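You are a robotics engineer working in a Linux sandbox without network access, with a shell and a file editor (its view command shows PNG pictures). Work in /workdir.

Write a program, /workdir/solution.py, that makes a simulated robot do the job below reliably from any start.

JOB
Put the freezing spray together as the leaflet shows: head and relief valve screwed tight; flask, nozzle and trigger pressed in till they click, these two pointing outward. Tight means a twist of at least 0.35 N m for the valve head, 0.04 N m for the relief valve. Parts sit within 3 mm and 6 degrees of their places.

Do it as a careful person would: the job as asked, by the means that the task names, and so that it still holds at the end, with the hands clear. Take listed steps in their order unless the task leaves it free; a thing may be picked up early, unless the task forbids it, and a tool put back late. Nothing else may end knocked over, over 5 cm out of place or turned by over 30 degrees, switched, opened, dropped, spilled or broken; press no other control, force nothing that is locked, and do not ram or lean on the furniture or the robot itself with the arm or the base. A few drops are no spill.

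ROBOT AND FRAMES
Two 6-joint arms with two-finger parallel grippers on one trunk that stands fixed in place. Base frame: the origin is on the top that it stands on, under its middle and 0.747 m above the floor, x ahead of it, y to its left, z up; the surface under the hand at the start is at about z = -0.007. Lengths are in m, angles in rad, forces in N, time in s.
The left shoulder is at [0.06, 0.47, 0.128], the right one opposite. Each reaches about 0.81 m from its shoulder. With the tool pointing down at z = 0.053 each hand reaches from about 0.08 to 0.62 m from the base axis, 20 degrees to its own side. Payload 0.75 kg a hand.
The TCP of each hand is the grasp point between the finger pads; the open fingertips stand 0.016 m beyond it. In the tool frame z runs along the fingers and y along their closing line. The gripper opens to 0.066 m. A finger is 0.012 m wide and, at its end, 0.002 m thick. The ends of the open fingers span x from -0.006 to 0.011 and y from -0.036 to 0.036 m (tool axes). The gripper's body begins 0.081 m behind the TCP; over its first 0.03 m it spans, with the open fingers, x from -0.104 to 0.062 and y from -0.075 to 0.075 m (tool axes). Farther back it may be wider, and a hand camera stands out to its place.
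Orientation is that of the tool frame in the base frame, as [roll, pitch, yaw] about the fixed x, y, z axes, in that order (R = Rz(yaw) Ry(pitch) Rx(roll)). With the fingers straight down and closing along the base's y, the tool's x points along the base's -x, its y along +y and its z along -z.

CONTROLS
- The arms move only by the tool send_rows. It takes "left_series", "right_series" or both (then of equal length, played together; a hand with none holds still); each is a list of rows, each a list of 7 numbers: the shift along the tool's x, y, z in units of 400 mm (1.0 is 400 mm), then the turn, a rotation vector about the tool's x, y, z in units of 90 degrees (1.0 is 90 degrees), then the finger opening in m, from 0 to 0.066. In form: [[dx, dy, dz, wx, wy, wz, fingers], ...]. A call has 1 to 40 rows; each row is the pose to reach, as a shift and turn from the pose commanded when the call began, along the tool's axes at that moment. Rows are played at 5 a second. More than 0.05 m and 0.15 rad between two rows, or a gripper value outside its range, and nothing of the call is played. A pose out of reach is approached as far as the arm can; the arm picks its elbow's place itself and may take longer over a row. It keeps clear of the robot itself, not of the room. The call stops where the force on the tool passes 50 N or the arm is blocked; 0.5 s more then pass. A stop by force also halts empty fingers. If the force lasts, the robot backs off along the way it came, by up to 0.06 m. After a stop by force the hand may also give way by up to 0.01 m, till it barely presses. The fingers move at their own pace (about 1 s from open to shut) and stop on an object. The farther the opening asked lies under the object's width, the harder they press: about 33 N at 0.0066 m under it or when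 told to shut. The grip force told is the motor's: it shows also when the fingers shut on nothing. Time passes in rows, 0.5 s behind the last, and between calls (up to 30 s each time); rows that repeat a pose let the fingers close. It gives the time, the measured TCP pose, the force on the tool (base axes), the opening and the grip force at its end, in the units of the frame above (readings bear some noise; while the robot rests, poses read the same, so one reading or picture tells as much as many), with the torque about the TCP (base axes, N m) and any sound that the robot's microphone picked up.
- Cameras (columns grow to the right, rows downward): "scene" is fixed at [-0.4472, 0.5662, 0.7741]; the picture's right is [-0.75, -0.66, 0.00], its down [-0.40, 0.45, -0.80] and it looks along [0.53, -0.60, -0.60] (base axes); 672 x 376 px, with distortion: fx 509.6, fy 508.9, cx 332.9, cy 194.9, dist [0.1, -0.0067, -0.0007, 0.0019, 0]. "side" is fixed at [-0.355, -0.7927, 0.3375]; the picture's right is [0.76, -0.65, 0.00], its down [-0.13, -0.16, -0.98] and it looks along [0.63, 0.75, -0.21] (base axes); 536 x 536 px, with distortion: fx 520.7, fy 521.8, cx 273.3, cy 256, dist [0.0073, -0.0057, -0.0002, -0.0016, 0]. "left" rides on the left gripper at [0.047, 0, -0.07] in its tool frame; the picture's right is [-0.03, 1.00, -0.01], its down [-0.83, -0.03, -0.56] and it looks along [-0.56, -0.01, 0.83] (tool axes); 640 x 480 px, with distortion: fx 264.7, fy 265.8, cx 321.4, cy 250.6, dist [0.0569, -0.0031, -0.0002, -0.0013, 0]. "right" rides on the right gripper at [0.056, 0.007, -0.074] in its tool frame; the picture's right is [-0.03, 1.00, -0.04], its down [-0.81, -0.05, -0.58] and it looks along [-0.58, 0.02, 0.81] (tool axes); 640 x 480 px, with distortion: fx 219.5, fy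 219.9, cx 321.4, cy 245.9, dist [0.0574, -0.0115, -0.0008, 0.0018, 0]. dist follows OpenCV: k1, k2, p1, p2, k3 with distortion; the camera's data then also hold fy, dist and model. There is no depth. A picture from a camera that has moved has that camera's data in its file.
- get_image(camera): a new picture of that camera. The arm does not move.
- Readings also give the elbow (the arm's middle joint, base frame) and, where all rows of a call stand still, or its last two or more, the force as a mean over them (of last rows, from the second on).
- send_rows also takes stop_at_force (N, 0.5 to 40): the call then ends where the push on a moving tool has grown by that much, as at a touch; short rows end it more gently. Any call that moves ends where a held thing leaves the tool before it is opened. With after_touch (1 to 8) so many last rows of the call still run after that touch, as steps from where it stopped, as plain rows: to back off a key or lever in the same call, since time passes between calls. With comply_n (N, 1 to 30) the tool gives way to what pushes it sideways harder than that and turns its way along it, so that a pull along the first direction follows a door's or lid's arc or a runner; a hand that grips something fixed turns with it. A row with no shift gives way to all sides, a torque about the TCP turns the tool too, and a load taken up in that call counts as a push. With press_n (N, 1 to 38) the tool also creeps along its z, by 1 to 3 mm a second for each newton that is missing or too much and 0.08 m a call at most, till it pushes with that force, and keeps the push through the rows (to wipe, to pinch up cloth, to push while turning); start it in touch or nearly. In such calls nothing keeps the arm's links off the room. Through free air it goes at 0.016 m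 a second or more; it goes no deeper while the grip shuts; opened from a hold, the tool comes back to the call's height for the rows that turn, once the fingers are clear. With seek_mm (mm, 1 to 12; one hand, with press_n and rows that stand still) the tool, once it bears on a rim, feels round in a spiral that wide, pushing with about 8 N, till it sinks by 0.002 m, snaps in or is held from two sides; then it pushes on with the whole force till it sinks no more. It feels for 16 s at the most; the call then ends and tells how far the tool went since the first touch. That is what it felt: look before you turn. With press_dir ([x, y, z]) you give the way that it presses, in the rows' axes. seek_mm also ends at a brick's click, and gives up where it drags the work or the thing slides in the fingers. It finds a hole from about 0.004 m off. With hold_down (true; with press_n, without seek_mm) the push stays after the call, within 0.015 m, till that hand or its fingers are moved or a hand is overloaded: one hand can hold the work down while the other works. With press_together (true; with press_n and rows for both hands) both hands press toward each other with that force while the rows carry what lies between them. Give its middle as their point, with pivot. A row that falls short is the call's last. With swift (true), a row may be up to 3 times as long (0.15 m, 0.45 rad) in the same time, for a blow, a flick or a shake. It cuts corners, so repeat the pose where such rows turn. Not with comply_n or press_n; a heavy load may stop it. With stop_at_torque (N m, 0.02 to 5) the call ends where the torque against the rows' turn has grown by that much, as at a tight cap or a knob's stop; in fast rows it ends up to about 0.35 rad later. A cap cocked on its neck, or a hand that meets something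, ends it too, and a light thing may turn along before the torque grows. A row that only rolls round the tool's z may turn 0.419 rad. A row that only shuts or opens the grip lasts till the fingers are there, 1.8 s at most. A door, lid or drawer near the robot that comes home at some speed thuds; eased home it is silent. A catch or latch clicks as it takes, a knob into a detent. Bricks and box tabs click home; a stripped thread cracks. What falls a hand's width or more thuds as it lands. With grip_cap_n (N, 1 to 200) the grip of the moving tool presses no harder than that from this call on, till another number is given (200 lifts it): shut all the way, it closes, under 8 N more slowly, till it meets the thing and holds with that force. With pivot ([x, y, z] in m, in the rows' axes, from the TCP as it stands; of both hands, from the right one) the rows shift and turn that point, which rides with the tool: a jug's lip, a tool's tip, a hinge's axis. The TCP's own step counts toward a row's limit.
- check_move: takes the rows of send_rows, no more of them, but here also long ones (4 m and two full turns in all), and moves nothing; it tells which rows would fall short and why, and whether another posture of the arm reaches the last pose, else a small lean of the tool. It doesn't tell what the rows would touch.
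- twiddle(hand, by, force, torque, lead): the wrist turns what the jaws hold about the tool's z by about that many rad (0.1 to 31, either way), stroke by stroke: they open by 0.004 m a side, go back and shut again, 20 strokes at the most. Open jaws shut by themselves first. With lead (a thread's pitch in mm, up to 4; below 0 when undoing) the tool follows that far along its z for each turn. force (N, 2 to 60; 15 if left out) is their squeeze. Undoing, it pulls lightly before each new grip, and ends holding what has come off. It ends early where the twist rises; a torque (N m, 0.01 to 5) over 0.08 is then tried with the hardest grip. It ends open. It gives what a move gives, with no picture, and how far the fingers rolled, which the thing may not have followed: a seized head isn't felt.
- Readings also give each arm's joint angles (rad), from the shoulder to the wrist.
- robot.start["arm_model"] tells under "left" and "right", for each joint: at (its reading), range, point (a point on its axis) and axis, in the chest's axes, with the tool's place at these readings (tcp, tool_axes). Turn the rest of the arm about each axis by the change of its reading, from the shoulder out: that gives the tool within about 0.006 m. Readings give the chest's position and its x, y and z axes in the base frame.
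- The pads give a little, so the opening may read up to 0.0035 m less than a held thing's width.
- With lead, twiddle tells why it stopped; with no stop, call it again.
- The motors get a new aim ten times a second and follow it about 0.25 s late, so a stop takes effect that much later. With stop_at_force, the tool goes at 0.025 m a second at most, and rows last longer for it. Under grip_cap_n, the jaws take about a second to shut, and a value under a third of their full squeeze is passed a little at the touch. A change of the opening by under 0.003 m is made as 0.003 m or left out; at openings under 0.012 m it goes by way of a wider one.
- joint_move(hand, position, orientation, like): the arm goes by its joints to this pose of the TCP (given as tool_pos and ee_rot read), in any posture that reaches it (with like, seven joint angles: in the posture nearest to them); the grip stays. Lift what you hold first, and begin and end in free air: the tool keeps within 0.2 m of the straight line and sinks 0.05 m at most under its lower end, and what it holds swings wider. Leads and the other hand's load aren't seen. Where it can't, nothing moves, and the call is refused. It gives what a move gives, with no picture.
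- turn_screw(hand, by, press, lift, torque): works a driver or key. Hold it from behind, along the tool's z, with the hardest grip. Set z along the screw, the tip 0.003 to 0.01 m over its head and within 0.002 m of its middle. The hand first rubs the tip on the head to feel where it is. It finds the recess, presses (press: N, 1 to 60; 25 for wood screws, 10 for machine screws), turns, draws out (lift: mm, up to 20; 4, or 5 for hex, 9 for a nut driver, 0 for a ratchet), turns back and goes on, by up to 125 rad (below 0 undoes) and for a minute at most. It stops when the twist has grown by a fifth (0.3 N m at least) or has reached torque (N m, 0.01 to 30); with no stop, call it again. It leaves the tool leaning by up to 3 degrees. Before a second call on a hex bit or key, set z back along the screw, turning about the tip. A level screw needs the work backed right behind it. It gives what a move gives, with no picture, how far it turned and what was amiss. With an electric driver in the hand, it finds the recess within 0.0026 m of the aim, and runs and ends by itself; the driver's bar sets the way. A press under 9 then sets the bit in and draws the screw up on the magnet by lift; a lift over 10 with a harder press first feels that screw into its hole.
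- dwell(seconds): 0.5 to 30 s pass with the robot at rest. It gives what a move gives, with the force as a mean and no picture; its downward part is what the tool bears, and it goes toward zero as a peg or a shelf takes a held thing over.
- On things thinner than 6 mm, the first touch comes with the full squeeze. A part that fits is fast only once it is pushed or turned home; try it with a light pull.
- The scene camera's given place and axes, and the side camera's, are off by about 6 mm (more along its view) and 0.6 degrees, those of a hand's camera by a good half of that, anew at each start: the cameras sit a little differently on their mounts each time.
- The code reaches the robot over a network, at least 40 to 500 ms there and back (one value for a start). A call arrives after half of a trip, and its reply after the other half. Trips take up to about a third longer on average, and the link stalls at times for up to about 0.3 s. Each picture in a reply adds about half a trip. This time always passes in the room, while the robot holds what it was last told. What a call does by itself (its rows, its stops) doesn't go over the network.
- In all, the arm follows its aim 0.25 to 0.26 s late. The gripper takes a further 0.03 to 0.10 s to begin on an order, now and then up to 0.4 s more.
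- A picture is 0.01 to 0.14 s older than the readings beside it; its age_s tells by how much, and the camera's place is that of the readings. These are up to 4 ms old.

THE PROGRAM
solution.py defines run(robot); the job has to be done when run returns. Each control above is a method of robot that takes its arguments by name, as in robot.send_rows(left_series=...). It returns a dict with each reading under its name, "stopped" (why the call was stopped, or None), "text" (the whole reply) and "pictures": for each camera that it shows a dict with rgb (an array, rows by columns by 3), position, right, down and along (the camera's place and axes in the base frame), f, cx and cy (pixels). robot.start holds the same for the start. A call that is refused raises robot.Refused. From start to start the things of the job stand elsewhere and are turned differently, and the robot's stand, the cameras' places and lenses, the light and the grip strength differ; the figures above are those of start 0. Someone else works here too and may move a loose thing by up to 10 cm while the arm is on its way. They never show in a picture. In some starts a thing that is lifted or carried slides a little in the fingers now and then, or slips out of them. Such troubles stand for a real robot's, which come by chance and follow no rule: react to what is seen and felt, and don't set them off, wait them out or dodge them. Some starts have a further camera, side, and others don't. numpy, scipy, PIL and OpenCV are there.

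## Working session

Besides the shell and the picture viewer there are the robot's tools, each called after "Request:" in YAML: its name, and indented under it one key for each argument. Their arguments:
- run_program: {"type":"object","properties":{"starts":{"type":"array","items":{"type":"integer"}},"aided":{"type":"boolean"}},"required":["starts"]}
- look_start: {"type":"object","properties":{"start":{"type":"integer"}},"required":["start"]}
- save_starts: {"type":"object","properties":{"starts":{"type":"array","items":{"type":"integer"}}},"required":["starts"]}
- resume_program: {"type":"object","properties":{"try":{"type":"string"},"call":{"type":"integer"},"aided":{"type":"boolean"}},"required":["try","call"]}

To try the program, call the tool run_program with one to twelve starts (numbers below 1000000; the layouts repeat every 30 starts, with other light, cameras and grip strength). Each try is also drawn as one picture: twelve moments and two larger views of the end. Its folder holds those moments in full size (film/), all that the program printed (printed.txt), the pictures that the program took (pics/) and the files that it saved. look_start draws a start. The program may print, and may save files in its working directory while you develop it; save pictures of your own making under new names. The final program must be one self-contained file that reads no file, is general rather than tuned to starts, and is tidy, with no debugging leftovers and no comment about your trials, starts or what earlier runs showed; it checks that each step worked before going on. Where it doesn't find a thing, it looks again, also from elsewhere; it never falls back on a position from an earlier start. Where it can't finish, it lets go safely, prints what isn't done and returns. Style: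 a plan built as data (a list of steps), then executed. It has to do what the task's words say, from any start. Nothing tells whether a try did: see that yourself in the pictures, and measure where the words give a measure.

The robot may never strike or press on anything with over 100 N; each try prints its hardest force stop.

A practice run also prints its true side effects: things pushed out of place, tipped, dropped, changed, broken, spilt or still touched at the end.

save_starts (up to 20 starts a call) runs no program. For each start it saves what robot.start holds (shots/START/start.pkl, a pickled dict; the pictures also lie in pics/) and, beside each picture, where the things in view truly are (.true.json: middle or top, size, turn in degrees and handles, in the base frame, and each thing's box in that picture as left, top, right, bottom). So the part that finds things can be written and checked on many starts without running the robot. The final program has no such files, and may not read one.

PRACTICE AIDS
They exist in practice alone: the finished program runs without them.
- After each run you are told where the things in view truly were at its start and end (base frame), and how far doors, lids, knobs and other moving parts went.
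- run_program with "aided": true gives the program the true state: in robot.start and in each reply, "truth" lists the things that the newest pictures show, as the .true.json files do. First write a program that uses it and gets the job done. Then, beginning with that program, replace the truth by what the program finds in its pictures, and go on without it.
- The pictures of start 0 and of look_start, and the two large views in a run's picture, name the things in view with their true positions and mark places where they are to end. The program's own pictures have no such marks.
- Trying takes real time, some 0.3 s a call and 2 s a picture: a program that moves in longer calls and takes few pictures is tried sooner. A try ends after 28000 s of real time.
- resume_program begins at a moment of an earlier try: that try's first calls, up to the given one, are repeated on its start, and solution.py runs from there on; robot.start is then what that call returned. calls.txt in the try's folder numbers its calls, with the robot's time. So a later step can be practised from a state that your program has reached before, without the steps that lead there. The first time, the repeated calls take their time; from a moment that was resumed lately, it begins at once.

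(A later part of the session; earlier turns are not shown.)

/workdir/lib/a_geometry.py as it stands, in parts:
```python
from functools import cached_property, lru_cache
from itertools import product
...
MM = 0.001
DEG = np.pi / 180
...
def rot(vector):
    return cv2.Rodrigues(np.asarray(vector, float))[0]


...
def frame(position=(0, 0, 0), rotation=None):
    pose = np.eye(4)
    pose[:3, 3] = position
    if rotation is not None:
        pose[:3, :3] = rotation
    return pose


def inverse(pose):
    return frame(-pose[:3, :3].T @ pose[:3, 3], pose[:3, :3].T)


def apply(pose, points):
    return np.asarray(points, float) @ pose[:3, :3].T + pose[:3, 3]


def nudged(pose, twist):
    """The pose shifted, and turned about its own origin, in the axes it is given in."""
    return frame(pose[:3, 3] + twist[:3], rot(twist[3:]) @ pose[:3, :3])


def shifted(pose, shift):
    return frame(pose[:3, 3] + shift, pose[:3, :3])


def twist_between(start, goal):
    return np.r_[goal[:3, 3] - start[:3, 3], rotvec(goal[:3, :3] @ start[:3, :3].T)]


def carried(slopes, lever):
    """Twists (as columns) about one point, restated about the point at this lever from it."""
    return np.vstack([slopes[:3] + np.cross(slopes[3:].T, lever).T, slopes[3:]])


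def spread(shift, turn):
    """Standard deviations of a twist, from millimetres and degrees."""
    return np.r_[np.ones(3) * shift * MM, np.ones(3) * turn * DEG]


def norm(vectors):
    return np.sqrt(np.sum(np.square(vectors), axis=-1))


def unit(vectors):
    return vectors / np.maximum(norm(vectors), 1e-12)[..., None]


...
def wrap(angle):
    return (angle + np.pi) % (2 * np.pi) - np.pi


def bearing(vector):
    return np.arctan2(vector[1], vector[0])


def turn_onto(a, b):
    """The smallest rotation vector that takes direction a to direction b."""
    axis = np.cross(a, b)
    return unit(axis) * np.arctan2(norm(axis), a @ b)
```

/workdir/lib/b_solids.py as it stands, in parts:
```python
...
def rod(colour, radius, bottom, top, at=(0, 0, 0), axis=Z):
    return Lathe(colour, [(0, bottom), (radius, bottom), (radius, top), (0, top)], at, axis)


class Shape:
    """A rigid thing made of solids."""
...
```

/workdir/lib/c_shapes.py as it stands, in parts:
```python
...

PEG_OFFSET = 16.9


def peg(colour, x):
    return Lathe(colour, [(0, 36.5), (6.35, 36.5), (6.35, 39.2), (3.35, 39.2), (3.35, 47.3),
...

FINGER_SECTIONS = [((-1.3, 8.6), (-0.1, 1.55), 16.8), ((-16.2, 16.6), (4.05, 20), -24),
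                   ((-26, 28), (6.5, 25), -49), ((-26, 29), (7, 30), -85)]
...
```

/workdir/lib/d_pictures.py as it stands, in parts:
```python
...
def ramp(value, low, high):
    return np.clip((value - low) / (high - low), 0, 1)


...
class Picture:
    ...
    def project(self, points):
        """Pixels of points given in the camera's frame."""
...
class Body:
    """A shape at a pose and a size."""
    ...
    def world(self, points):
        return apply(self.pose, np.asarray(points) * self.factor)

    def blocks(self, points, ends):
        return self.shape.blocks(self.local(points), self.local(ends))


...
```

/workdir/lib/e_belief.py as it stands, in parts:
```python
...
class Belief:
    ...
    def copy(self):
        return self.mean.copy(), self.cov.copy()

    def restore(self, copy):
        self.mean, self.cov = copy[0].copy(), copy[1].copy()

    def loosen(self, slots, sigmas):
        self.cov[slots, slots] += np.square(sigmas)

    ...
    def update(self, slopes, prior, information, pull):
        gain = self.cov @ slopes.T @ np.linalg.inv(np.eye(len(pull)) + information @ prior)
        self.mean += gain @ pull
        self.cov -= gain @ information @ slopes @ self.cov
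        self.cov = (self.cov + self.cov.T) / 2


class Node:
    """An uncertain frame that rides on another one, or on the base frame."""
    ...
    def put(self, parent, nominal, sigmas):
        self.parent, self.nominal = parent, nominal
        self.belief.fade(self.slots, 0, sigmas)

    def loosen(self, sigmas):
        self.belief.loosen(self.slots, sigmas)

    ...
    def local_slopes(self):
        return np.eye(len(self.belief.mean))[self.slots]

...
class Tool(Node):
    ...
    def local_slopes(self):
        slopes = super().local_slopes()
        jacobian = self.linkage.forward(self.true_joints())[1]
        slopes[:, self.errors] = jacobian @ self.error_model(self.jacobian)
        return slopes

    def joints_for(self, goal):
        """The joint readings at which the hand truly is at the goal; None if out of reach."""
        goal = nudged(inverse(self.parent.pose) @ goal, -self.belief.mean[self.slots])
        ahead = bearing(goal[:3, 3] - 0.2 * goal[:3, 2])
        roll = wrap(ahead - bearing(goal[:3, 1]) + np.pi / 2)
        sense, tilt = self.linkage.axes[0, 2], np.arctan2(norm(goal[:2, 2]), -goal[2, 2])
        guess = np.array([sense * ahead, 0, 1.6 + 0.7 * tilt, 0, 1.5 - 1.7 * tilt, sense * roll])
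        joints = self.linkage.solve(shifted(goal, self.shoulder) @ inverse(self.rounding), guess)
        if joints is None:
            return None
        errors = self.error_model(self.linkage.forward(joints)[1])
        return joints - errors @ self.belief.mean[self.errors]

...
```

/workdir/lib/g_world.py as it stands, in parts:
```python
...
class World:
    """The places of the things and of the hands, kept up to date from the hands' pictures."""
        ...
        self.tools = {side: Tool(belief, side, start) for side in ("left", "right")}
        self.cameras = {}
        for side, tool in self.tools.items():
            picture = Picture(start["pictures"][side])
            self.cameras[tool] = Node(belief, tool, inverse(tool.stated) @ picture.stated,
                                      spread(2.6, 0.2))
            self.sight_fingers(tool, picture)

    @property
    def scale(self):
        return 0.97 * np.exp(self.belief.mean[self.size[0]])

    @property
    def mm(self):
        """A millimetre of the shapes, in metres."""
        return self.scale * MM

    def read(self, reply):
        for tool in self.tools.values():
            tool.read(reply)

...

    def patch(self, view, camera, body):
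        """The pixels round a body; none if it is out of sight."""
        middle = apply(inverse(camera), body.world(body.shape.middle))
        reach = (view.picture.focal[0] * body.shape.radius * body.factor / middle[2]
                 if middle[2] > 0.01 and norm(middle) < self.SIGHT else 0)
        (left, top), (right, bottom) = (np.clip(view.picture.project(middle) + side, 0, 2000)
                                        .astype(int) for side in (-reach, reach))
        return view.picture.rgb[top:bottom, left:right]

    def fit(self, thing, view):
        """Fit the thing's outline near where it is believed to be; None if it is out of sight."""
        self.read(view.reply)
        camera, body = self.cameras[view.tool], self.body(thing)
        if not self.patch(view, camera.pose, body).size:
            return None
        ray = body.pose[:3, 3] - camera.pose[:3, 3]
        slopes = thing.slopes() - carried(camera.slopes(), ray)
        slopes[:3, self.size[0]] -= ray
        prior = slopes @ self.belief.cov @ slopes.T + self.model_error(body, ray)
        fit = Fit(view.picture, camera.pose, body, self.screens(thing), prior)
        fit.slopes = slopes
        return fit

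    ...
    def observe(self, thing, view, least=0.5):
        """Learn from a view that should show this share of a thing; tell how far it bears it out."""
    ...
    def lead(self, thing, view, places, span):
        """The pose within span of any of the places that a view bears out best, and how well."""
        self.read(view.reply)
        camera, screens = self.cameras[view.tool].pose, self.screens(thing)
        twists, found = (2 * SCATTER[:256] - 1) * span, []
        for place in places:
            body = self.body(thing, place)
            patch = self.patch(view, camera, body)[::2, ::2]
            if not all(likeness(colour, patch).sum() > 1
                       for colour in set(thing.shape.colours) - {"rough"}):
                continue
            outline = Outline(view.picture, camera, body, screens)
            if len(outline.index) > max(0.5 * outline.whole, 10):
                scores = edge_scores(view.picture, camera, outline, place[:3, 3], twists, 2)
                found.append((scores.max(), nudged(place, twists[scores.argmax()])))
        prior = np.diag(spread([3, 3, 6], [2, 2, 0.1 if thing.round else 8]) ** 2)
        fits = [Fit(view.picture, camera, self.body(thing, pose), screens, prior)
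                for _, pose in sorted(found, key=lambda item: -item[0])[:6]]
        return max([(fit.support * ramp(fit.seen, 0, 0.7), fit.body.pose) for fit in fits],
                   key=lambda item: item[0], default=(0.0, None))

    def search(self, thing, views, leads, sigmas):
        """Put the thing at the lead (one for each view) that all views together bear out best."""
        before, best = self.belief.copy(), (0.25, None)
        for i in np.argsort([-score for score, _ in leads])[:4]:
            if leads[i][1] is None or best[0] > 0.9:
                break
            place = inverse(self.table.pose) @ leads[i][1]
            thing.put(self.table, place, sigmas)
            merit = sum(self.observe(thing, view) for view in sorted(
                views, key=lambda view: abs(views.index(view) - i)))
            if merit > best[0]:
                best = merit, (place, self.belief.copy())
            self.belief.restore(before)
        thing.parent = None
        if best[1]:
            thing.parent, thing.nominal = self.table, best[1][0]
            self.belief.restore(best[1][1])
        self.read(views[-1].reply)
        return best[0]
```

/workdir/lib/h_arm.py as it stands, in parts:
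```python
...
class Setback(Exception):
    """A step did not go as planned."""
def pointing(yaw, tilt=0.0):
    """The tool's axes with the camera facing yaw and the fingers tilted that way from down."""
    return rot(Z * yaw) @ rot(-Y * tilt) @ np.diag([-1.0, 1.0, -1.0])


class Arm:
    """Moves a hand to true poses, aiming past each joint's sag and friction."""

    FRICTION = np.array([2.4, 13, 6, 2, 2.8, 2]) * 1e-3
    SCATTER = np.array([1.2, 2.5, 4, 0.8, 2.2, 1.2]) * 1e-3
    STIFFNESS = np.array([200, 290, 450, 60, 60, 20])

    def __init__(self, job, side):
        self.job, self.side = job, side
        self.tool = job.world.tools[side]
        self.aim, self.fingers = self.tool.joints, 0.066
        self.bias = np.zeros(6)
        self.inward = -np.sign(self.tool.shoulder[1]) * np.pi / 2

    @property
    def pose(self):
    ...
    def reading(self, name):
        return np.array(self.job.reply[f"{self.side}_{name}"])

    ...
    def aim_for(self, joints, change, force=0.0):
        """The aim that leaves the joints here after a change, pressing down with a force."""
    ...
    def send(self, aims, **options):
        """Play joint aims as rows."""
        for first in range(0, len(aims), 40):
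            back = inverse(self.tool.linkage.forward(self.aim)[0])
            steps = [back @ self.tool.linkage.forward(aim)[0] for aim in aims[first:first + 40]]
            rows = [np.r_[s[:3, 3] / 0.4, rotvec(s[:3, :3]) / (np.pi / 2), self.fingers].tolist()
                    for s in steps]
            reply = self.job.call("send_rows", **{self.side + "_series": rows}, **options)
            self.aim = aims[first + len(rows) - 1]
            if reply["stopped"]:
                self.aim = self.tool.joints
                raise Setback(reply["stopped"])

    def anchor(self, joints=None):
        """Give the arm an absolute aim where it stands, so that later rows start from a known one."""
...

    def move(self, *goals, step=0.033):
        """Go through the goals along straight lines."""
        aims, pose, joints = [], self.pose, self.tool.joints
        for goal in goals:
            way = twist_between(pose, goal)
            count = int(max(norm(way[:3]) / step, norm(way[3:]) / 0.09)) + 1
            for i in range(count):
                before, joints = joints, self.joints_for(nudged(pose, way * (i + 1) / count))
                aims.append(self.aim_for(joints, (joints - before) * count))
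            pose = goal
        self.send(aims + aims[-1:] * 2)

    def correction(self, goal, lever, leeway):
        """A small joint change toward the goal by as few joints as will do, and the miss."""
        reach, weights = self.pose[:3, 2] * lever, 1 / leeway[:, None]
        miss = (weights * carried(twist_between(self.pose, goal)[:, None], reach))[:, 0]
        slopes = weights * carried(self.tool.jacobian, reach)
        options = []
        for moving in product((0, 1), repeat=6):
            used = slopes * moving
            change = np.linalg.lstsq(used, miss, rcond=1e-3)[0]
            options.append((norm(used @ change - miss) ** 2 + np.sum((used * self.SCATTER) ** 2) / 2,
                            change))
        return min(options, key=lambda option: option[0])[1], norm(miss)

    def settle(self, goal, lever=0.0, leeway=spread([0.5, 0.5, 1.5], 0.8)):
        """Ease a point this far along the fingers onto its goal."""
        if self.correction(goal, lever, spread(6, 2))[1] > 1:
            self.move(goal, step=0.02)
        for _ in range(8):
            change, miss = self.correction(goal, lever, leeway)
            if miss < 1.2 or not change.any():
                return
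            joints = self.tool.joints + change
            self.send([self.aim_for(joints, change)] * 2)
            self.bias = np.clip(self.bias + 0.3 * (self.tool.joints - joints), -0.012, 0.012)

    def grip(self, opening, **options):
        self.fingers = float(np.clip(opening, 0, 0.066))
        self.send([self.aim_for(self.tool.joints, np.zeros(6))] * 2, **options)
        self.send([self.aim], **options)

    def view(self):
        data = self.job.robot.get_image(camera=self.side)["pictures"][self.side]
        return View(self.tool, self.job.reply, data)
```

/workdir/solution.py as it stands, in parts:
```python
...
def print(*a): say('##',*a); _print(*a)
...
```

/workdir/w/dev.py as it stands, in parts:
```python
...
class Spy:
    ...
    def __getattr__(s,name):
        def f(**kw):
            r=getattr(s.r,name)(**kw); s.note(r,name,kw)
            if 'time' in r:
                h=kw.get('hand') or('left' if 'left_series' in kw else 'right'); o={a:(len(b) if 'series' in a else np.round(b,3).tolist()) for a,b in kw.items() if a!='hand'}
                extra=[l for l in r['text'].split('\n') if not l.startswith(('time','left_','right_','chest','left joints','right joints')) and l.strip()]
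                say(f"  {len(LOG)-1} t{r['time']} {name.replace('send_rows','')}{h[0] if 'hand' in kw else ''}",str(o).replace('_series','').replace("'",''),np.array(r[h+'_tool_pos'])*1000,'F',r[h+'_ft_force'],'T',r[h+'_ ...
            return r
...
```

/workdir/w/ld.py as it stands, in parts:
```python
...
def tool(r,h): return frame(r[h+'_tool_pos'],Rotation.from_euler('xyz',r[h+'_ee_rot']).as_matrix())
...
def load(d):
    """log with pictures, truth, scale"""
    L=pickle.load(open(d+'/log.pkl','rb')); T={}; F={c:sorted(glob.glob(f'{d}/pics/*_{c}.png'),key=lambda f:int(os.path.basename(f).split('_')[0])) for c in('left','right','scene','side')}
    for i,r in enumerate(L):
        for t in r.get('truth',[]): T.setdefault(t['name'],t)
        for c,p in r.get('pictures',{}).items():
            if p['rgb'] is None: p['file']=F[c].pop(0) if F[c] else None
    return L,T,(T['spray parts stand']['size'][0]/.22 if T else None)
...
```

```bash
cd /workdir && grep -B1 "held thing left" runs/0*/log.txt | cut -c1-210 | head -24; grep -l seek_mm runs/*/solution.py; grep -B3 -A3 "it sank and" runs/0*/log.txt | cut -c1-420;  grep -h -m1 "passed its limit" runs/0*/log.txt | cut -c1-520 | head -2; python3 - <<'E'
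import pickle
s=pickle.load(open('/workdir/shots/0/start.pkl','rb')); print(s['arm_model']['left']['range'])
L=pickle.load(open('/workdir/runs/013_start0/log.pkl','rb')); print([(r['heard'],r['stopped']) for r in L if r.get('heard')])
E
```

```text
runs/011_start0/log.txt-    fit 138r ring sup0.97 seen0.82 len421 m0.5 [-0.1  0.5  0.  -0.2 -0.1 -0. ]
runs/011_start0/log.txt:  139 t171.1  {right: 6} [ 112.7 -152.1   42.2] F [-1.4, -4.0, -1.2] T [0.37, -0.13, 0.05] op43.2 g0.0 stopped in row 4 (right hand): the held thing left the tool; the commanded pose is 
--
runs/011_start0/log.txt-    raise Setback(reply["stopped"])
runs/011_start0/log.txt:<run_path>.Setback: stopped in row 4 (right hand): the held thing left the tool; the commanded pose is now the measured one
--
runs/011_start0/log.txt-    raise Setback(reply["stopped"])
runs/011_start0/log.txt:<run_path>.Setback: stopped in row 4 (right hand): the held thing left the tool; the commanded pose is now the measured one
--
runs/026_start0/log.txt-  18 t676.7  {right: 1} [146.5 -18.7 141.9] F [2.9, 15.2, 7.0] T [-0.19, 0.27, 0.03] op50.8 g32.9
runs/026_start0/log.txt:  19 t684.9  {right: 23, stop_at_torque: 0.25} [138.3 -11.6 147.7] F [-0.4, 0.2, 1.2] T [-0.4, 0.03, 0.01] op0.0 g22.3 stopped in row 23 (right hand): the held thing left the tool; the c
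runs/026_start0/log.txt:STOP stopped in row 23 (right hand): the held thing left the tool; the commanded pose is now the measured one
--
runs/026_start0/log.txt-[-95.0, -133.0, -127.0, 175.0] <sleeve [0.133, -0.022, 0.062] y-127.0 t4 z[0.022, 0.102]>
runs/026_start0/log.txt:  83 t756.3  {right: 4} [164.7 -23.3 144.9] F [-0.1, 1.9, 0.2] T [-0.06, 0.0, 0.0] op0.0 g24.4 stopped in row 4 (right hand): the held thing left the tool; the commanded pose is now the 
--
runs/026_start0/log.txt-    raise Setback(reply["stopped"])
runs/026_start0/log.txt:<run_path>.Setback: stopped in row 4 (right hand): the held thing left the tool; the commanded pose is now the measured one
--
runs/026_start0/log.txt-    raise Setback(reply["stopped"])
runs/026_start0/log.txt:<run_path>.Setback: stopped in row 4 (right hand): the held thing left the tool; the commanded pose is now the measured one
runs/022_start0/solution.py
runs/022_start0/log.txt-sink [ 0.3 -2.6  2.8] [-0.8 -0.3  5.1]
runs/022_start0/log.txt-  78 t1119.7  {right: 3} [152.7  -8.  193.2] F [-1.5, -8.4, 2.4] T [0.35, -0.07, -0.01] op4.4 g32.9
runs/022_start0/log.txt-sink [-1.5 -8.4  2.4] [-0.8 -0.3  5.2]
runs/022_start0/log.txt:  79 t1137.1  {right: 3, press_n: 8, seek_mm: 3} [152.3  -6.8 187. ] F [0.4, 6.4, 5.5] T [0.11, -0.13, -0.02] op4.4 g33.2 the right tool went since the first touch: [-0.0004, 0.0007, -0.0055] heard: snap stopped in row 3 (right hand): it sank and bears again, or is held from two sides; the commanded pose is now the measured one
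runs/022_start0/log.txt-seek [0.4 6.4 5.5] [-1.3  1.2 -1. ]
runs/022_start0/log.txt-  80 t1137.9 joint_mover {position: [0.152, -0.008, 0.199], orientation: [-3.135, 0.007, 0.804], like: [1.37, 0.404, 0.0, 1.106, 0.008, 1.634, -2.576]} [152.3  -6.9 187. ] F [-2.3, -6.9, -3.5] T [0.39, -0.18, -0.01] op4.4 g32.6
runs/022_start0/log.txt-    fit 81r head sup0.86 seen0.51 len260 m1.6 [-0.1  0.  -1.1  0.1  0.2  0. ]
  64 t98.5  {right: 4} [ 324.3 -468.1    9.5] F [-1.1, 2.1, 2.9] T [-0.04, -0.14, 0.05] op0.4 g2.0 stops so far: 1, the hardest at 58 N stopped in row 3 (right hand): the force on the tool passed its limit at 58 N (the readings are from after the stop); the commanded pose is now the measured one
  207 t250.0  {right: 2} [ 181.  -177.2  155.7] F [2.7, 3.4, 5.2] T [-0.39, 0.42, 0.08] op16.0 g0.0 stops so far: 1, the hardest at 50 N stopped in row 2 (right hand): the force on the tool passed its limit at 50 N (the readings are from after the stop); the commanded pose is now the measured one
[[-3.05433, 3.05433], [-1.81514, 1.22173], [0.0, 0.0], [0.03491, 3.10669], [-3.05433, 3.05433], [-1.8326, 2.19911], [-3.05433, 3.05433]]
[('snap', None)]
```

```bash
cd /workdir && python3 - <<'E'
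p='/workdir/lib/a_geometry.py'; s=open(p).read()
s=s.replace("from functools import","from dataclasses import dataclass\nfrom functools import")
s=s.replace('''def twist_between''','''def turned(pose, angle):
    """The pose turned about its own z."""
    return pose @ frame(rotation=rot(Z * angle))


def all_turns(pose, count=12):
    return [turned(pose, 2 * np.pi * i / count) for i in range(count)]


def twist_between''')
open(p,'w').write(s)

p='/workdir/lib/e_belief.py'; s=open(p).read()
s=s.replace('''    @property
    def local(self):
        return nudged(self.nominal''','''    def tie(self, local, sigmas):
        """Take it as known, to within these sigmas, that the frame lies here on its parent."""
        slopes, information = self.local_slopes(), np.diag(sigmas ** -2.0)
        self.belief.update(slopes, slopes @ self.belief.cov @ slopes.T, information,
                           information @ twist_between(self.local, local))

    @property
    def local(self):
        return nudged(self.nominal''')
open(p,'w').write(s)

p='/workdir/lib/c_shapes.py'; s=open(p).read()
s=s.replace('''PEG_OFFSET = 16.9
''','''PEG_OFFSET = 16.9
RESTS = {"ring": (-75, -31, 15.9), "valve": (-5, -35, 8), "tube": (-50.3, 40, 11.85),
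         "nozzle": (55.3, -35.1, 30), "trigger": (55.3, 40, 58)}
''')
s=s.replace('''FINGER_SECTIONS =''','''TRUNK = Shape(rod("rough", 52, 0, 45), rod("rough", 40, 0, 112),
              *(rod("rough", 19, 0, 150 + 40 * i, (-13 * i, 0, 0)) for i in range(6)))
SHOULDER = Shape(rod("rough", 70, -128, 0))

FINGER_SECTIONS =''')
open(p,'w').write(s)

p='/workdir/lib/g_world.py'; s=open(p).read()
old=s[s.index('    def patch('):s.index('    def fit(')]
s=s.replace(old,'''    def patch(self, view, camera, body, slack=0.0):
        """The pixels round a body; none if it is out of sight."""
        middle = apply(inverse(camera), body.world(body.shape.middle))
        reach = (view.picture.focal[0] * (body.shape.radius * body.factor + slack) / middle[2]
                 if middle[2] > 0.01 and norm(middle) < self.SIGHT else 0)
        (left, top), (right, bottom) = (np.clip(view.picture.project(middle) + side, 0, 2000)
                                        .astype(int) for side in (-reach, reach))
        return view.picture.rgb[top:bottom, left:right]

''')
s=s.replace("self.patch(view, camera, body)[::2, ::2]","self.patch(view, camera, body, span[0])[::2, ::2]")
s=s[:s.index('    def search(')]+'''    def search(self, thing, views, parent, places, span, sigmas):
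        """Put the thing near the one of the places that all views together bear out best."""
        leads = [self.lead(thing, view, places, span) for view in views]
        before, best = self.belief.copy(), (0.22, None, thing.nominal, self.belief.copy())
        for i in np.argsort([-score for score, _ in leads])[:4]:
            if leads[i][0] < 0.5 or best[0] > 0.9:
                break
            place = inverse(parent.pose) @ leads[i][1]
            thing.put(parent, place, sigmas)
            order = sorted(range(len(views)), key=lambda j: abs(j - i))
            merit = sum(self.observe(thing, views[j]) for j in order)
            if merit > best[0]:
                best = merit, parent, place, self.belief.copy()
            self.belief.restore(before)
        _, thing.parent, thing.nominal, belief = best
        self.belief.restore(belief)
        return thing.parent is not None

    def locate(self, thing, views):
        """Search the views for a thing that stands on the table or on the stand."""
        thing.parent = None
        name, stand, level = thing.name, self.things["stand"], self.table.pose[2, 3]
        turn = [0, 0, 0 if thing.round else 16]
        span, sigmas = spread([27, 27, 0], turn), spread([15, 15, 0.3], turn)
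        if thing is stand:
            span = spread([22, 22, 0], [0, 0, 8])
            places = [pose @ frame(-np.multiply(RESTS[guide], [1, 1, 0]) * self.mm)
                      for guide in ("ring", "valve") if self.things[guide].parent
                      for pose in all_turns(frame([*self.things[guide].pose[:2, 3], level]), 24)]
        elif name in ("tube", "nozzle", "trigger"):
            rest = stand.pose @ frame(np.multiply(RESTS[name], self.mm))
            places = all_turns(rest, 1 if thing.round else 12) if stand.parent else []
            sigmas = spread([8, 8, 1], [3, 3, turn[2]])
        else:
            tiles = [frame([x, y, level]) for x in np.arange(-0.08, 0.45, 0.05)
                     for y in np.arange(-0.5, 0.51, 0.05)]
            if name in RESTS:
                tiles, sigmas[2] = [shifted(tile, 0.01 * Z) for tile in tiles], 0.006
            elif stand.parent:
                tiles = [tile for tile in tiles if not self.floor_under(tile)]
            places = [pose for tile in tiles for pose in all_turns(tile, 1 if thing.round else 12)]
        return self.search(thing, views, self.table, places, span, sigmas)

    def floor_under(self, pose, rim=np.zeros((1, 3))):
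        """How high the stand's plate or bars lie under a rim of points at a pose, in mm."""
        stand = self.body(self.things["stand"])
        points = stand.local(apply(pose, rim * self.mm)) * [1, 1, 0]
        return max([top for top in (8, 15.9)
                    if stand.shape.blocks(points + (top - 1) * Z, points + (top + 1) * Z).any()],
                   default=0)

    def relief(self, tool, *but):
        """What stands in a hand's way."""
        robot = [Body(TRUNK, np.eye(4))]
        for other in self.tools.values():
            robot += [Body(SHOULDER, frame(other.shoulder))] + [other.body()] * (other is not tool)
        return Relief(robot + self.bodies(*but), self.table.pose[2, 3])


class Relief:
    """How high things stand over each spot of the table."""

    CELL, CELLS = 0.002, 700

    def __init__(self, bodies, floor):
        heights = np.full((self.CELLS, self.CELLS), floor, np.float32)
        solids = [body.world(solid.points) for body in bodies for solid in body.shape.solids]
        for points in sorted(solids, key=lambda points: points[:, 2].max()):
            cv2.fillConvexPoly(heights, cv2.convexHull(self.cells(points)), points[:, 2].max())
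        self.widened = {0: heights}

    def cells(self, points):
        return np.clip(points[:, :2] / self.CELL + self.CELLS / 2, 0, self.CELLS - 1).astype(np.int32)

    def lack(self, points, margin):
        """How far each point would have to rise to top everything within a margin of it."""
        if margin not in self.widened:
            size = 2 * round(margin / self.CELL) + 1
            disc = cv2.getStructuringElement(cv2.MORPH_ELLIPSE, (size, size))
            self.widened[margin] = cv2.dilate(self.widened[0], disc)
        column, row = self.cells(points).T
        return self.widened[margin][row, column] - points[:, 2]
'''
open(p,'w').write(s)

p='/workdir/lib/h_arm.py'; s=open(p).read()
s=s.replace('''        self.inward = -np.sign(self.tool.shoulder[1]) * np.pi / 2
''','''        self.sign = np.sign(self.tool.shoulder[1])
        self.inward = -self.sign * np.pi / 2
''')
s=s.replace('''    def joints_for(self, goal):''','''    def station(self, x, y, z):
        """The hand looking down and inward, with y counted toward its own side."""
        return frame([x, self.sign * y, z], pointing(self.inward))

    def swing(self, pose):
        """How far the hand is turned from facing inward."""
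        return wrap(bearing(pose[:3, 1]) - np.pi / 2 - self.inward)

    def within_reach(self, pose):
        """The pose, drawn toward the shoulder if the arm would be stretched there."""
        wrist = apply(pose, -0.2 * Z) - self.tool.shoulder
        excess = norm(wrist[:2]) - np.sqrt(max(self.REACH ** 2 - wrist[2] ** 2, 0))
        return shifted(pose, -max(excess, 0) * unit(wrist * [1, 1, 0]))

    def joints_for(self, goal):''')
s=s.replace('''60, 60, 20])
''','''60, 60, 20])
    REACH = 0.585
''')
s=s.replace('''    def move(self, *goals, step=0.033):
        """Go through the goals along straight lines."""''','''    def move(self, *goals, step=0.033):
        """Go through the goals along straight lines."""''')
s=s.replace("reach, weights = self.pose[:3, 2] * lever,","reach, weights = self.pose[:3, :3] @ lever,")
s=s.replace('''lever=0.0, leeway=spread([0.5, 0.5, 1.5], 0.8)):
        """Ease a point this far along the fingers onto its goal."""''','''lever=TIPS, leeway=FINE):
        """Ease the hand onto a goal, minding most the point at this lever in the tool's axes."""''')
s=s.replace('''class Arm:''','''TIPS = np.array([3, 0, 16.8]) * MM
FINE, FAIR, ROUGH = spread([0.5, 0.5, 1.5], 0.8), spread([0.9, 0.9, 1.5], 1), spread([2, 2, 3], 1.5)
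WIDE_OPEN = 0.066


class Arm:''').replace("self.tool.joints, 0.066","self.tool.joints, WIDE_OPEN")
old=s[s.index('    def grip('):s.index('    def view(')]
s=s.replace(old,'''    def creep(self, goal, force=0.0):
        joints = self.joints_for(goal)
        self.send([self.aim_for(joints, joints - self.tool.joints, force)] * 2)

    def bear(self, force):
        """Press down where the hand stands."""
        down = np.linalg.lstsq(self.tool.jacobian, np.r_[-0.005 * Z, 0, 0, 0], rcond=1e-2)[0]
        self.send([self.aim_for(self.tool.joints, down, force)] * 3)

    def grip(self, opening, **options):
        """Set the fingers, and let the arm stop pressing."""
        self.fingers = float(np.clip(opening, 0, WIDE_OPEN))
        self.send([self.aim_for(self.tool.joints, np.zeros(6))] * 4, **options)

''')
open(p,'w').write(s)
E
cat > lib/i_handling.py <<'E'


# ---------------------------------------------------------------- handling the parts

@dataclass(frozen=True)
class Part:
    """Where a part goes and how it is held; lengths in mm."""

    on: str              # what carries it in the end
    seat: tuple          # its place on that
    entry: float         # how far over its place it begins to engage
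    tips: float          # how high on it the fingertips take hold
    width: float         # how wide it is there
    lean: float = 0      # how far the hand leans, for room or for reach
    thread: float = 0    # how far over its place it rests until it is screwed down
    clicks: bool = False
    ledge: tuple = None  # the finger opening and height at which it can be pushed from above


PARTS = {
    "foot": Part("spot", (0, 0, 0), 5, 12, 61.2),
    "flask": Part("foot", (0, 0, 8), 18, 107, 33.7, clicks=True, ledge=(37, 104.9)),
    "sleeve": Part("flask", (0, 0, 17.9), 109, 53, 55.3),
    "ring": Part("flask", (0, 0, 104.9), 24, -2.8, 46.6, lean=15 * DEG, ledge=(38, 4.5)),
    "tube": Part("flask", (0, 0, 34.3), 93, 98, 12.8, lean=12 * DEG),
    "head": Part("flask", (0, 0, 109.2), 32, 13, 51.2, thread=7.5),
    "valve": Part("head", (0, 0, 36.5), 9, 15, 17, thread=3.2),
    "trigger": Part("head", (-PEG_OFFSET, 0, 38.2), 11, 5, 13.8, clicks=True, ledge=(0, 22)),
    "nozzle": Part("head", (PEG_OFFSET, 0, 38.2), 11, 21.7, 5.4, clicks=True, ledge=(8, 20.8)),
}

PARKED = (0.18, 0.38, 0.22)
ROUNDS = ([PARKED, (0.18, 0.28, 0.22), (0.18, 0.18, 0.22), (0.18, 0.08, 0.22)],
          [(0.28, 0.42, 0.29), (0.28, 0.3, 0.29), (0.28, 0.14, 0.29), (0.08, 0.22, 0.22),
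           (0.08, 0.31, 0.22)])
SEARCH_ORDER = ("sleeve", "foot", "ring", "valve", "stand", "flask", "head", "tube", "nozzle",
                "trigger")


class Handler:
    """Finds, takes, carries and seats parts."""

    def __init__(self, robot):
        self.robot, self.reply = robot, robot.start
        self.world = World(robot.start)
        self.things = self.world.things
        self.arms = [Arm(self, side) for side in self.world.tools]
        self.spot = Node(self.world.belief, self.world.table)
        self.mounted = []
        self.steadying = None
        self.clicked = False

    def call(self, control, **arguments):
        try:
            self.reply = getattr(self.robot, control)(**arguments)
        except self.robot.Refused as refusal:
            raise Setback(f"a move was refused: {refusal}") from refusal
        self.world.read(self.reply)
        self.clicked |= any(word in str(self.reply.get("heard")) for word in ("snap", "click"))
        return self.reply

    def load(self, arm):
        return next((thing for thing in self.things.values() if thing.parent is arm.tool), None)

    def carrier(self, name):
        return self.things.get(PARTS[name].on, self.spot)

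    def seat(self, name, over=0.0):
        """A part's place on its carrier, pointing outward."""
        place = PARTS[name].seat
        return turned(frame((place + over * Z) * self.world.mm), bearing(place))

    def hand_at(self, pose, height, yaw, lean=0.0):
        """The hand facing yaw, with its fingertips so many mm up the axis of a pose."""
        axes = pointing(yaw - bearing(pose[:3, 0]), lean)
        return pose @ frame(height * self.world.mm * Z, axes) @ frame(-TIPS)

    # Looking

    def look(self, arm, *names):
        """Take a picture, and tell for each thing how far it shows where it is believed to be."""
        view = arm.view()
        return {name: self.world.observe(self.things[name], view, 0.2) for name in names}

    def review(self, arm):
        """Check what lies loose in sight, search for what has been moved, and tell what shows."""
        view, seen = arm.view(), []
        for name in SEARCH_ORDER:
            thing = self.things[name]
            if thing.parent is self.world.table:
                thing.loosen(spread([1, 1, 0], [0, 0, 0 if thing.round else 1]))
                merit = self.world.observe(thing, view)
                if merit > 0 or merit < -0.15 and self.locate([name], [view]):
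                    seen.append(name)
        return seen

    def locate(self, names, views):
        found = [self.world.locate(self.things[name], views) for name in names]
        for thing in (self.things[name] for name in ("ring", "valve") if name in names):
            if thing.parent and self.things["stand"].parent:
                floor = self.world.floor_under(thing.pose, thing.shape.points)
                thing.tie(frame(floor * self.world.mm * Z), spread([np.inf, np.inf, 0.5], np.inf))
        self.world.read(self.reply)
        return all(found)

    def find(self, *names):
        """Look over the table with the free hands, and again from elsewhere, till these are found."""
        for stations in ROUNDS:
            views = []
            for arm in self.arms:
                if arm is not self.steadying and not self.load(arm):
                    self.make_way(arm)
                    arm.fingers = WIDE_OPEN
                    for station in stations:
                        self.travel(arm, arm.station(*station))
                        views.append(arm.view())
            self.locate([name for name in SEARCH_ORDER if not self.things[name].parent], views)
            missing = [name for name in names if not self.things[name].parent]
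            if not missing:
                return
        raise Setback("not found: " + ", ".join(missing))

    # Moving

    def travel(self, arm, goal):
        """Take the hand and its load to a goal on a taut line over everything in between."""
        start, load, count = arm.pose, self.load(arm), 36
        relief = self.world.relief(arm.tool, load)
        bodies = [arm.tool.body(), arm.tool.body(opening=arm.fingers)]
        bodies += [self.world.body(load)] if load else []
        points = apply(inverse(start), np.vstack([b.world(b.shape.points) for b in bodies]))
        swing = (arm.swing(goal) - arm.swing(start)) * np.r_[0, 0, 0, Z]
        way, routes = twist_between(start, nudged(goal, -swing)), []
        for pace in (1, 3, 1 / 3):
            poses = [nudged(nudged(start, way * share), swing * share ** pace)
                     for share in np.linspace(0, 1, count + 1)]
            heights = [pose[2, 3] + max(relief.lack(apply(pose, points), 0.016).max() + 0.012, 0)
                       for pose in poses]
            routes.append((max(heights) + 0.02 * (pace != 1), poses, np.array(heights)))
        _, poses, heights = min(routes, key=lambda route: route[0])
        corners = sorted(ConvexHull([*enumerate(heights), (0, -1), (count, -1)]).vertices)[:-2]
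        route = [shifted(poses[i], (np.interp(i, corners, heights[corners]) - poses[i][2, 3]) * Z)
                 for i in sorted({*corners, *range(0, count, 9)})]
        if route[0][2, 3] > start[2, 3] + 0.002:
            arm.move(route[0], step=0.012)
        arm.move(*route[1:], goal)

    def make_way(self, arm):
        for other in self.arms:
            if other is not arm and other is not self.steadying:
                self.park(other)

    def park(self, arm):
        if norm((arm.pose - arm.station(*PARKED))[:3, 3]) > 0.03:
            self.travel(arm, arm.station(*PARKED))

    def roomiest(self, arm, name, poses):
        """Of some poses of the hand on a part, the one with most room that is not far swung."""
        relief = self.world.relief(arm.tool, self.things[name])
        hand = arm.tool.body(opening=self.gape(name)).shape.points * MM

        def cost(pose):
            crowding = sum(ramp(relief.lack(apply(pose, hand), margin), -margin, 0).sum()
                           * (0.004 / margin) ** 2 for margin in (0.004, 0.01, 0.024))
            return crowding + arm.swing(pose) ** 2 / 2 + 1e6 * (arm.tool.joints_for(pose) is None)

        return min(poses, key=cost)

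    # Taking

    def gape(self, name):
        return min(PARTS[name].width * self.world.mm + 0.016, WIDE_OPEN)

    def grasp(self, arm, name):
        """The hand's pose on a part, in the part's frame."""
        part, thing = PARTS[name], self.things[name]
        yaws, tips, lean = arm.inward + np.arange(-150, 151, 15) * DEG, part.tips, part.lean
        if name in ("nozzle", "trigger"):
            yaws = [bearing(-thing.pose[:3, 0])]
            if arm.tool.joints_for(self.hand_at(thing.pose, tips, yaws[0])) is None:
                yaws = [bearing(thing.pose[:3, 0])]
        elif name == "ring" and thing.local[2, 3] > 0.012:
            yaws = bearing(self.things["stand"].pose[:3, 1]) + np.array([-15, 0, 15, 165, 180, 195]) * DEG
        elif name == "ring":
            tips, lean = 0.5, 0
        poses = [self.hand_at(thing.pose, tips, yaw, lean) for yaw in yaws]
        return inverse(thing.pose) @ self.roomiest(arm, name, poses)

    def pick(self, arm, name):
        thing, width = self.things[name], PARTS[name].width * self.world.mm
        arm.fingers = WIDE_OPEN
        for _ in range(3):
            grasp, believed = self.grasp(arm, name), thing.pose
            self.travel(arm, arm.within_reach(shifted(believed @ grasp, 0.075 * Z)))
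            if name not in self.review(arm):
                thing.parent = None
                raise Setback(f"the {name} is not where it was")
            if norm(twist_between(believed, thing.pose) / spread(12, 12)) < 1:
                break
        arm.fingers = self.gape(name)
        arm.move(shifted(thing.pose @ grasp, 0.034 * Z), step=0.02)
        if self.look(arm, name)[name] < 0:
            raise Setback(f"the {name} has moved")
        arm.settle(shifted(thing.pose @ grasp, 0.026 * Z), leeway=FAIR)
        arm.move(shifted(thing.pose @ grasp, 0.003 * Z), step=0.008)
        thing.loosen(spread([1, 1, 0], 0))
        if self.look(arm, name)[name] < -0.1:
            raise Setback(f"the {name} has moved")
        arm.settle(thing.pose @ grasp, leeway=spread(0.8, 1))
        self.source = thing.pose
        arm.grip(width - 0.003 if name == "ring" else 0)
        if not -0.0045 < arm.tool.opening - width < 0.002:
            thing.loosen(spread([3, 3, 0], 0))
            raise Setback(f"the fingers missed the {name}")
        thing.put(arm.tool, inverse(arm.pose) @ thing.pose, spread(1, [1, 2, 1.5]))
        self.look(arm, name)
        arm.move(shifted(arm.pose, 0.025 * Z), step=0.008)
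        self.check_hold(arm, name)

    def check_hold(self, arm, name, *others):
        """See how a part lies in the fingers now, for it may have slid; tell how the others show."""
        thing, view = self.things[name], arm.view()
        for slide in (spread([0.7, 0.2, 0.7], [0.4, 1.5, 0.4]), spread([4, 1, 5], [2, 10, 3])):
            thing.loosen(slide)
            if self.world.observe(thing, view, 0.2) > 0:
                return {other: self.world.observe(self.things[other], view, 0.2) for other in others}
        if name == "ring":
            thing.parent = None
        raise Setback(f"the {name} does not show in the fingers")

    # Seating

    def place(self, arm, name, yaw=None):
        """Carry the held part over its place and lower it till it bears or clicks."""
        part, thing, mm = PARTS[name], self.things[name], self.world.mm
        carrier, seat = self.carrier(name), self.seat(name)
        if name not in ("nozzle", "trigger"):
            poses = [pose @ inverse(thing.local) for pose in all_turns(carrier.pose @ seat, 36)]
            best = (self.roomiest(arm, name, poses) if yaw is None else
                    max(poses, key=lambda pose: pose[:3, 1] @ pointing(yaw)[:, 1]))
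            seat = inverse(carrier.pose) @ best @ thing.local

        def goal(over):
            return carrier.pose @ shifted(seat, over * mm * Z) @ inverse(thing.local)

        self.size_up(arm, name, goal(part.entry + 14))
        self.travel(arm, goal(part.entry + 14))
        arm.settle(goal(part.entry + 6), thing.local[:3, 3], ROUGH)
        self.check_hold(arm, name, *self.mounted)
        arm.settle(goal(part.entry + 3), thing.local[:3, 3], ROUGH if name == "foot" else FINE)
        self.clicked = False
        left = self.sink(arm, goal(part.entry if name == "ring" else part.thread))
        if part.on == "head" and left > 0.002 and not self.clicked:
            self.feel_in(arm)
            left = (arm.pose - goal(part.thread))[2, 3]
        if left > 0.005 and not self.clicked:
            self.things["foot"].loosen(spread([1, 1, 0], 0))
            raise Setback(f"the {name} caught on its way in")
        if part.clicks:
            self.press(arm, 24 if name == "trigger" else 40)

    def size_up(self, arm, name, above):
        """Stop beside the way down, where the held part does not hide the spray, and look."""
        if not self.mounted:
            return
        side = np.sign(above[:3, 1] @ (arm.pose - above)[:3, 3])
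        self.travel(arm, arm.within_reach(shifted(above, above[:3, :2] @ [0.02, 0.06 * side] * [1, 1, 0])))
        foot = self.things["foot"]
        for stray in (1, 6):
            foot.loosen(spread([stray, stray, 0], 0))
            if max(self.check_hold(arm, name, *self.mounted).values()) > 0.15:
                return
        foot.parent = None
        raise Setback("the spray is not where it was")

    def sink(self, arm, goal):
        """Lower the hand in short steps till it bears on something; tell how far it is from the goal."""
        top = height = (arm.pose - goal)[2, 3]
        stalls = 0
        while height > -0.002 and stalls < (2 if height < 0.003 else 3) and not self.clicked:
            step = 0.01 if 0.014 < height < top - 0.03 else 0.003
            arm.creep(shifted(goal, (height - step) * Z), 3 * stalls)
            before, height = height, (arm.pose - goal)[2, 3]
            stalls = stalls + 1 if before - height < 0.001 else 0
        return height

    def feel_in(self, arm):
        """Let a part that bears on the rim of its peg feel its way on."""
        self.call("send_rows", press_n=8, seek_mm=3, **{arm.side + "_series": [[0] * 7] * 3})
        arm.anchor()

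    def press(self, arm, most):
        """Press down ever harder till it clicks, or the hand wanders."""
        start = arm.pose
        try:
            for force in range(12, most + 1, 4):
                if self.clicked or norm((arm.pose - start)[:3, 3] / [0.003, 0.003, 0.008]) > 1:
                    break
                arm.bear(force)
        except Setback:
            arm.anchor()
        arm.bear(0)

    def let_go(self, arm, name):
        """Open the fingers on a part that is in its place."""
        arm.grip(self.gape(name))
        self.set_on(name, PARTS[name].thread)

    def set_on(self, name, over):
        """Believe a part to be about this far over its place."""
        thing, carrier = self.things[name], self.carrier(name)
        local = inverse(carrier.pose) @ thing.pose
        if name == "foot":
            thing.put(self.world.table, frame([*thing.pose[:2, 3], 0]), spread([3, 3, 0.3], 0))
        else:
            seat = turned(frame(self.seat(name, over)[:3, 3]), bearing(local[:3, 0]))
            sigmas = spread([1, 1, 9], [6, 6, 0]) if name == "ring" else spread([1, 1, 3], [1, 1, 4])
            thing.put(carrier, seat, sigmas)
            self.things["foot"].loosen(spread([1, 1, 0], 0))

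    def push_home(self, arm, name):
        """Push a part the rest of its way with the fingertips."""
        part, thing = PARTS[name], self.things[name]
        yaw, seat = arm.inward + arm.swing(arm.pose), self.seat(name)
        rise = max((thing.local - seat)[2, 3], 0) + 0.026
        self.travel(arm, shifted(self.hand_at(thing.parent.pose @ seat, part.ledge[1], yaw), rise * Z))
        self.look(arm, *self.mounted, name)
        arm.grip(part.ledge[0] * self.world.mm)
        goal = self.hand_at(thing.parent.pose @ seat, part.ledge[1], yaw)
        arm.settle(shifted(goal, (rise - 0.002 if part.ledge[0] else rise - 0.02) * Z))
        self.sink(arm, goal)
        if part.clicks:
            self.press(arm, 44)
        arm.move(shifted(arm.pose, 0.01 * Z), step=0.008)

    def inspect(self, arm, *names):
        """Look at the spray from the side, if need be from several, till these parts show."""
        centre = self.things["foot"].pose[:3, 3]
        top = max(body.world(body.shape.points)[:, 2].max()
                  for body in (self.world.body(self.things[n]) for n in (*self.mounted, *names)))
        unseen = set(names)
        for swing in (0, 0.5, -0.3):
            yaw = bearing(centre - arm.tool.shoulder) - arm.sign * swing
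            self.travel(arm, frame([*centre[:2], max(top + 0.03, 0.17)], pointing(yaw)) @ frame(0.09 * X))
            if arm.fingers < WIDE_OPEN:
                arm.grip(WIDE_OPEN)
            merits = self.look(arm, *dict.fromkeys([*self.mounted, *names]))
            unseen -= {name for name in names if merits[name] > 0}
            if not unseen:
                break
        return unseen

    def misplaced(self, name, over=0.0):
        """Whether a part is seen farther from its place than it may be."""
        thing = self.things[name]
        miss = twist_between(self.seat(name, over), thing.local)
        middle = carried(miss[:, None], PARTS[name].tips * self.world.mm * Z)[:3, 0]
        turn = miss[3:] if name in ("nozzle", "trigger") else turn_onto(Z, thing.local[:3, 2])
        return norm(middle) > 0.003 or norm(turn) > 6 * DEG
E
cat > lib/j_job.py <<'E'


# ---------------------------------------------------------------- the job

@dataclass(frozen=True)
class Thread:
    """How a part is screwed down."""

    free: int       # quarter turns that it surely runs freely
    most: int       # quarter turns after which something is amiss
    step: float     # how far it is turned between readings near the end
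    tight: float    # the reading, in N m, at which it is tight
    push: float     # N, downward near the end
    squeeze: float  # N, so that the fingers slip before the thread strips


THREADS = {"head": Thread(11, 20, 6 * DEG, 0.55, 12, 200),
           "valve": Thread(10, 18, 15 * DEG, 0.13, 3, 24)}


class Job(Handler):
    """The steps that the plan is made of. Each can be tried again after a setback."""

    def survey(self):
        for arm in self.arms:
            arm.anchor()
            back = frame([0.22, np.clip(arm.pose[1, 3], -0.4, 0.4), 0.24], arm.pose[:3, :3])
            arm.move(back, arm.station(*PARKED))
        self.find(*SEARCH_ORDER)
        side = self.things["stand"].pose[1, 3] - self.things["flask"].pose[1, 3]
        self.holder, self.worker = sorted(self.arms, key=lambda arm: arm.sign * side)

    def set_foot(self):
        """Stand the foot on a free spot that both hands reach well."""
        foot = self.things["foot"]
        if not foot.parent:
            self.find("foot")
        relief = self.world.relief(None, foot)
        level = self.world.table.pose[2, 3]

        def cost(spot):
            at = np.array([[*spot, level]])
            stretch = sum(max(norm(spot - arm.tool.shoulder[:2]) - easy, 0) ** 2
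                          for arm, easy in ((self.worker, 0.45), (self.holder, 0.47))) / 0.03 ** 2
            crowding = sum(weight * (relief.lack(at, margin)[0] > 0.002)
                           for margin, weight in ((0.055, 100), (0.06, 2), (0.07, 1)))
            low = [self.things[name] for name in ("ring", "valve", "head") if self.things[name].parent]
            crowding += sum(ramp(norm(spot - thing.pose[:2, 3]), 0.125, 0.085) * 4 for thing in low)
            return stretch + crowding + ((spot[0] - 0.14) / 0.06) ** 2

        best = min(map(np.array, product(np.arange(0.09, 0.2, 0.005), np.arange(-0.08, 0.08, 0.005))),
                   key=cost)
        if foot.parent is self.world.table and cost(foot.pose[:2, 3]) < cost(best) + 1.1:
            self.mounted = ["foot"]
        else:
            self.spot.nominal = frame([*best, 0])
            self.mount("foot")

    def fetch(self, name):
        """Have a part in the hand on its side of the table."""
        thing = self.things[name]
        lost = [other for other in (name, "foot") if not self.things[other].parent]
        if lost:
            self.find(*lost)
        arm = self.worker if name in RESTS else self.holder
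        if name == "foot":
            arm = max(self.arms, key=lambda arm: (thing.parent is arm.tool, arm.sign * thing.pose[1, 3]))
        if arm is self.steadying:
            self.release()
        self.make_way(arm)
        if thing.parent is not arm.tool:
            self.pick(arm, name)
        return arm

    def mount(self, name):
        part, arm = PARTS[name], self.fetch(name)
        self.place(arm, name)
        self.let_go(arm, name)
        if part.clicks and not self.clicked:
            self.push_home(arm, name)
        if not (part.clicks and self.clicked):
            if self.inspect(arm, name):
                self.things[name].parent = None
                raise Setback(f"the {name} does not show in its place")
            if name == "ring" and self.misplaced(name):
                self.push_home(arm, name)
                self.set_on(name, 0)
                self.inspect(arm, name)
            if part.clicks or name != "foot" and self.misplaced(name, part.thread):
                raise Setback(f"the {name} has not gone home")
        else:
            self.fasten(name)
            self.inspect(arm, name)
        self.mounted.append(name)

    def fasten(self, name):
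        thing = self.things[name]
        seat = turned(frame(self.seat(name)[:3, 3]), bearing(thing.local[:3, 0]))
        thing.tie(seat, spread([0.3, 0.3, 0.5], [0.4, 0.4, np.inf]))

    def level_hand(self, back):
        """The holding hand level with the sleeve, this far back from it."""
        centre = self.world.body(self.things["flask"]).world(73 * Z)
        yaw = bearing(centre - self.holder.tool.shoulder)
        return frame(centre, pointing(yaw, 86 * DEG)) @ frame(-back * Z)

    def steady(self):
        """Take the sleeve from the side and press it down, which keeps the flask from turning."""
        arm = self.holder
        if not self.steadying:
            self.make_way(None)
            arm.grip(WIDE_OPEN)
            arm.anchor(arm.joints_for(shifted(self.level_hand(0.12), 0.12 * Z)))
            self.steadying = arm
            arm.move(self.level_hand(0.1))
            self.look(arm, *self.mounted)
            arm.settle(self.level_hand(0.055), leeway=FAIR)
            self.look(arm, *self.mounted)
        arm.move(self.level_hand(0), step=0.01)
        arm.settle(self.level_hand(0), leeway=FAIR)
        arm.grip(0)
        if abs(arm.tool.opening - PARTS["sleeve"].width * self.world.mm) > 0.005:
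            self.release()
            raise Setback("the fingers missed the sleeve")
        arm.bear(14)
        self.things["foot"].loosen(spread([1.5, 1.5, 0], 0))

    def release(self):
        arm = self.steadying
        if arm:
            arm.bear(0)
            arm.grip(WIDE_OPEN)
            back = arm.pose @ frame(-0.11 * Z)
            arm.move(back, step=0.015)
            arm.move(shifted(back, 0.12 * Z))
            arm.anchor(arm.joints_for(arm.station(*PARKED)))
            self.steadying = None

    def stroke_start(self):
        """Quarter turns from this yaw keep the working hand's camera off the holding hand."""
        return (45 + 25 * self.worker.sign) * DEG

    def come_over(self, name, yaw):
        """Bring the open working hand down round a mounted part."""
        arm, thing, tips = self.worker, self.things[name], PARTS[name].tips
        arm.fingers = self.gape(name)
        self.travel(arm, arm.within_reach(self.hand_at(thing.pose, tips + 55, yaw)))
        thing.loosen(spread([0.5, 0.5, 1], [0.5, 0.5, 3]))
        self.look(arm, *self.mounted)
        arm.settle(self.hand_at(thing.pose, tips + 35, yaw), leeway=FAIR)
        self.look(arm, *self.mounted)
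        arm.move(self.hand_at(thing.pose, tips + 2, yaw), step=0.01)

    def take_hold(self, name, yaw):
        """Swing the opened fingers round a mounted part, and shut them on it."""
        arm, width = self.worker, PARTS[name].width * self.world.mm
        if not arm.fingers:
            arm.grip(width + 0.011)
        arm.settle(self.hand_at(self.things[name].pose, PARTS[name].tips, yaw), leeway=FAIR)
        arm.grip(0, grip_cap_n=THREADS[name].squeeze)
        if abs(arm.tool.opening - width) > 0.0045:
            raise Setback(f"the fingers missed the {name}")

    def turn(self, name, angle, step, push, enough):
        """Turn a gripped part clockwise step by step; stop and say so once its twist is enough."""
        arm, thing = self.worker, self.things[name]
        pivot = arm.pose @ frame(TIPS)
        steps = int(np.ceil(angle / step - 0.01))
        rows = int(np.ceil(angle / steps / 0.12))
        path = [arm.joints_for(turned(pivot, share) @ frame(-TIPS))
                for share in np.linspace(0, angle, steps * rows + 1)]
        aims = [arm.aim_for(joints, path[-1] - path[0], push) for joints in path]
        for first in range(1, len(aims), rows):
            arm.send(aims[first:first + rows] + [aims[first + rows - 1]])
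            thing.nominal = turned(thing.nominal, -angle / steps)
            self.twists.append(arm.reading("wrist_torque")[2])
            if enough():
                return True
        return False

    def screw(self, name):
        arm, thing, thread = self.worker, self.things[name], THREADS[name]
        yaw, self.twists = self.stroke_start(), [0.0]
        if name in self.mounted:
            self.come_over(name, yaw)
        else:
            self.place(self.fetch(name), name, yaw)
            self.set_on(name, PARTS[name].thread)
            self.mounted.append(name)
            self.turn(name, np.pi / 2, np.pi / 2, 4, lambda: False)
        readings = 1 if name == "head" else 2
        for _ in range(thread.most):
            self.take_hold(name, yaw)
            self.strokes[name] += 1
            step, push = ((thread.step, thread.push) if self.strokes[name] > thread.free
                          else (np.pi / 2, min(thread.push, 6)))
            tight = self.turn(name, np.pi / 2, step, push,
                              lambda: min(self.twists[-readings:]) > thread.tight)
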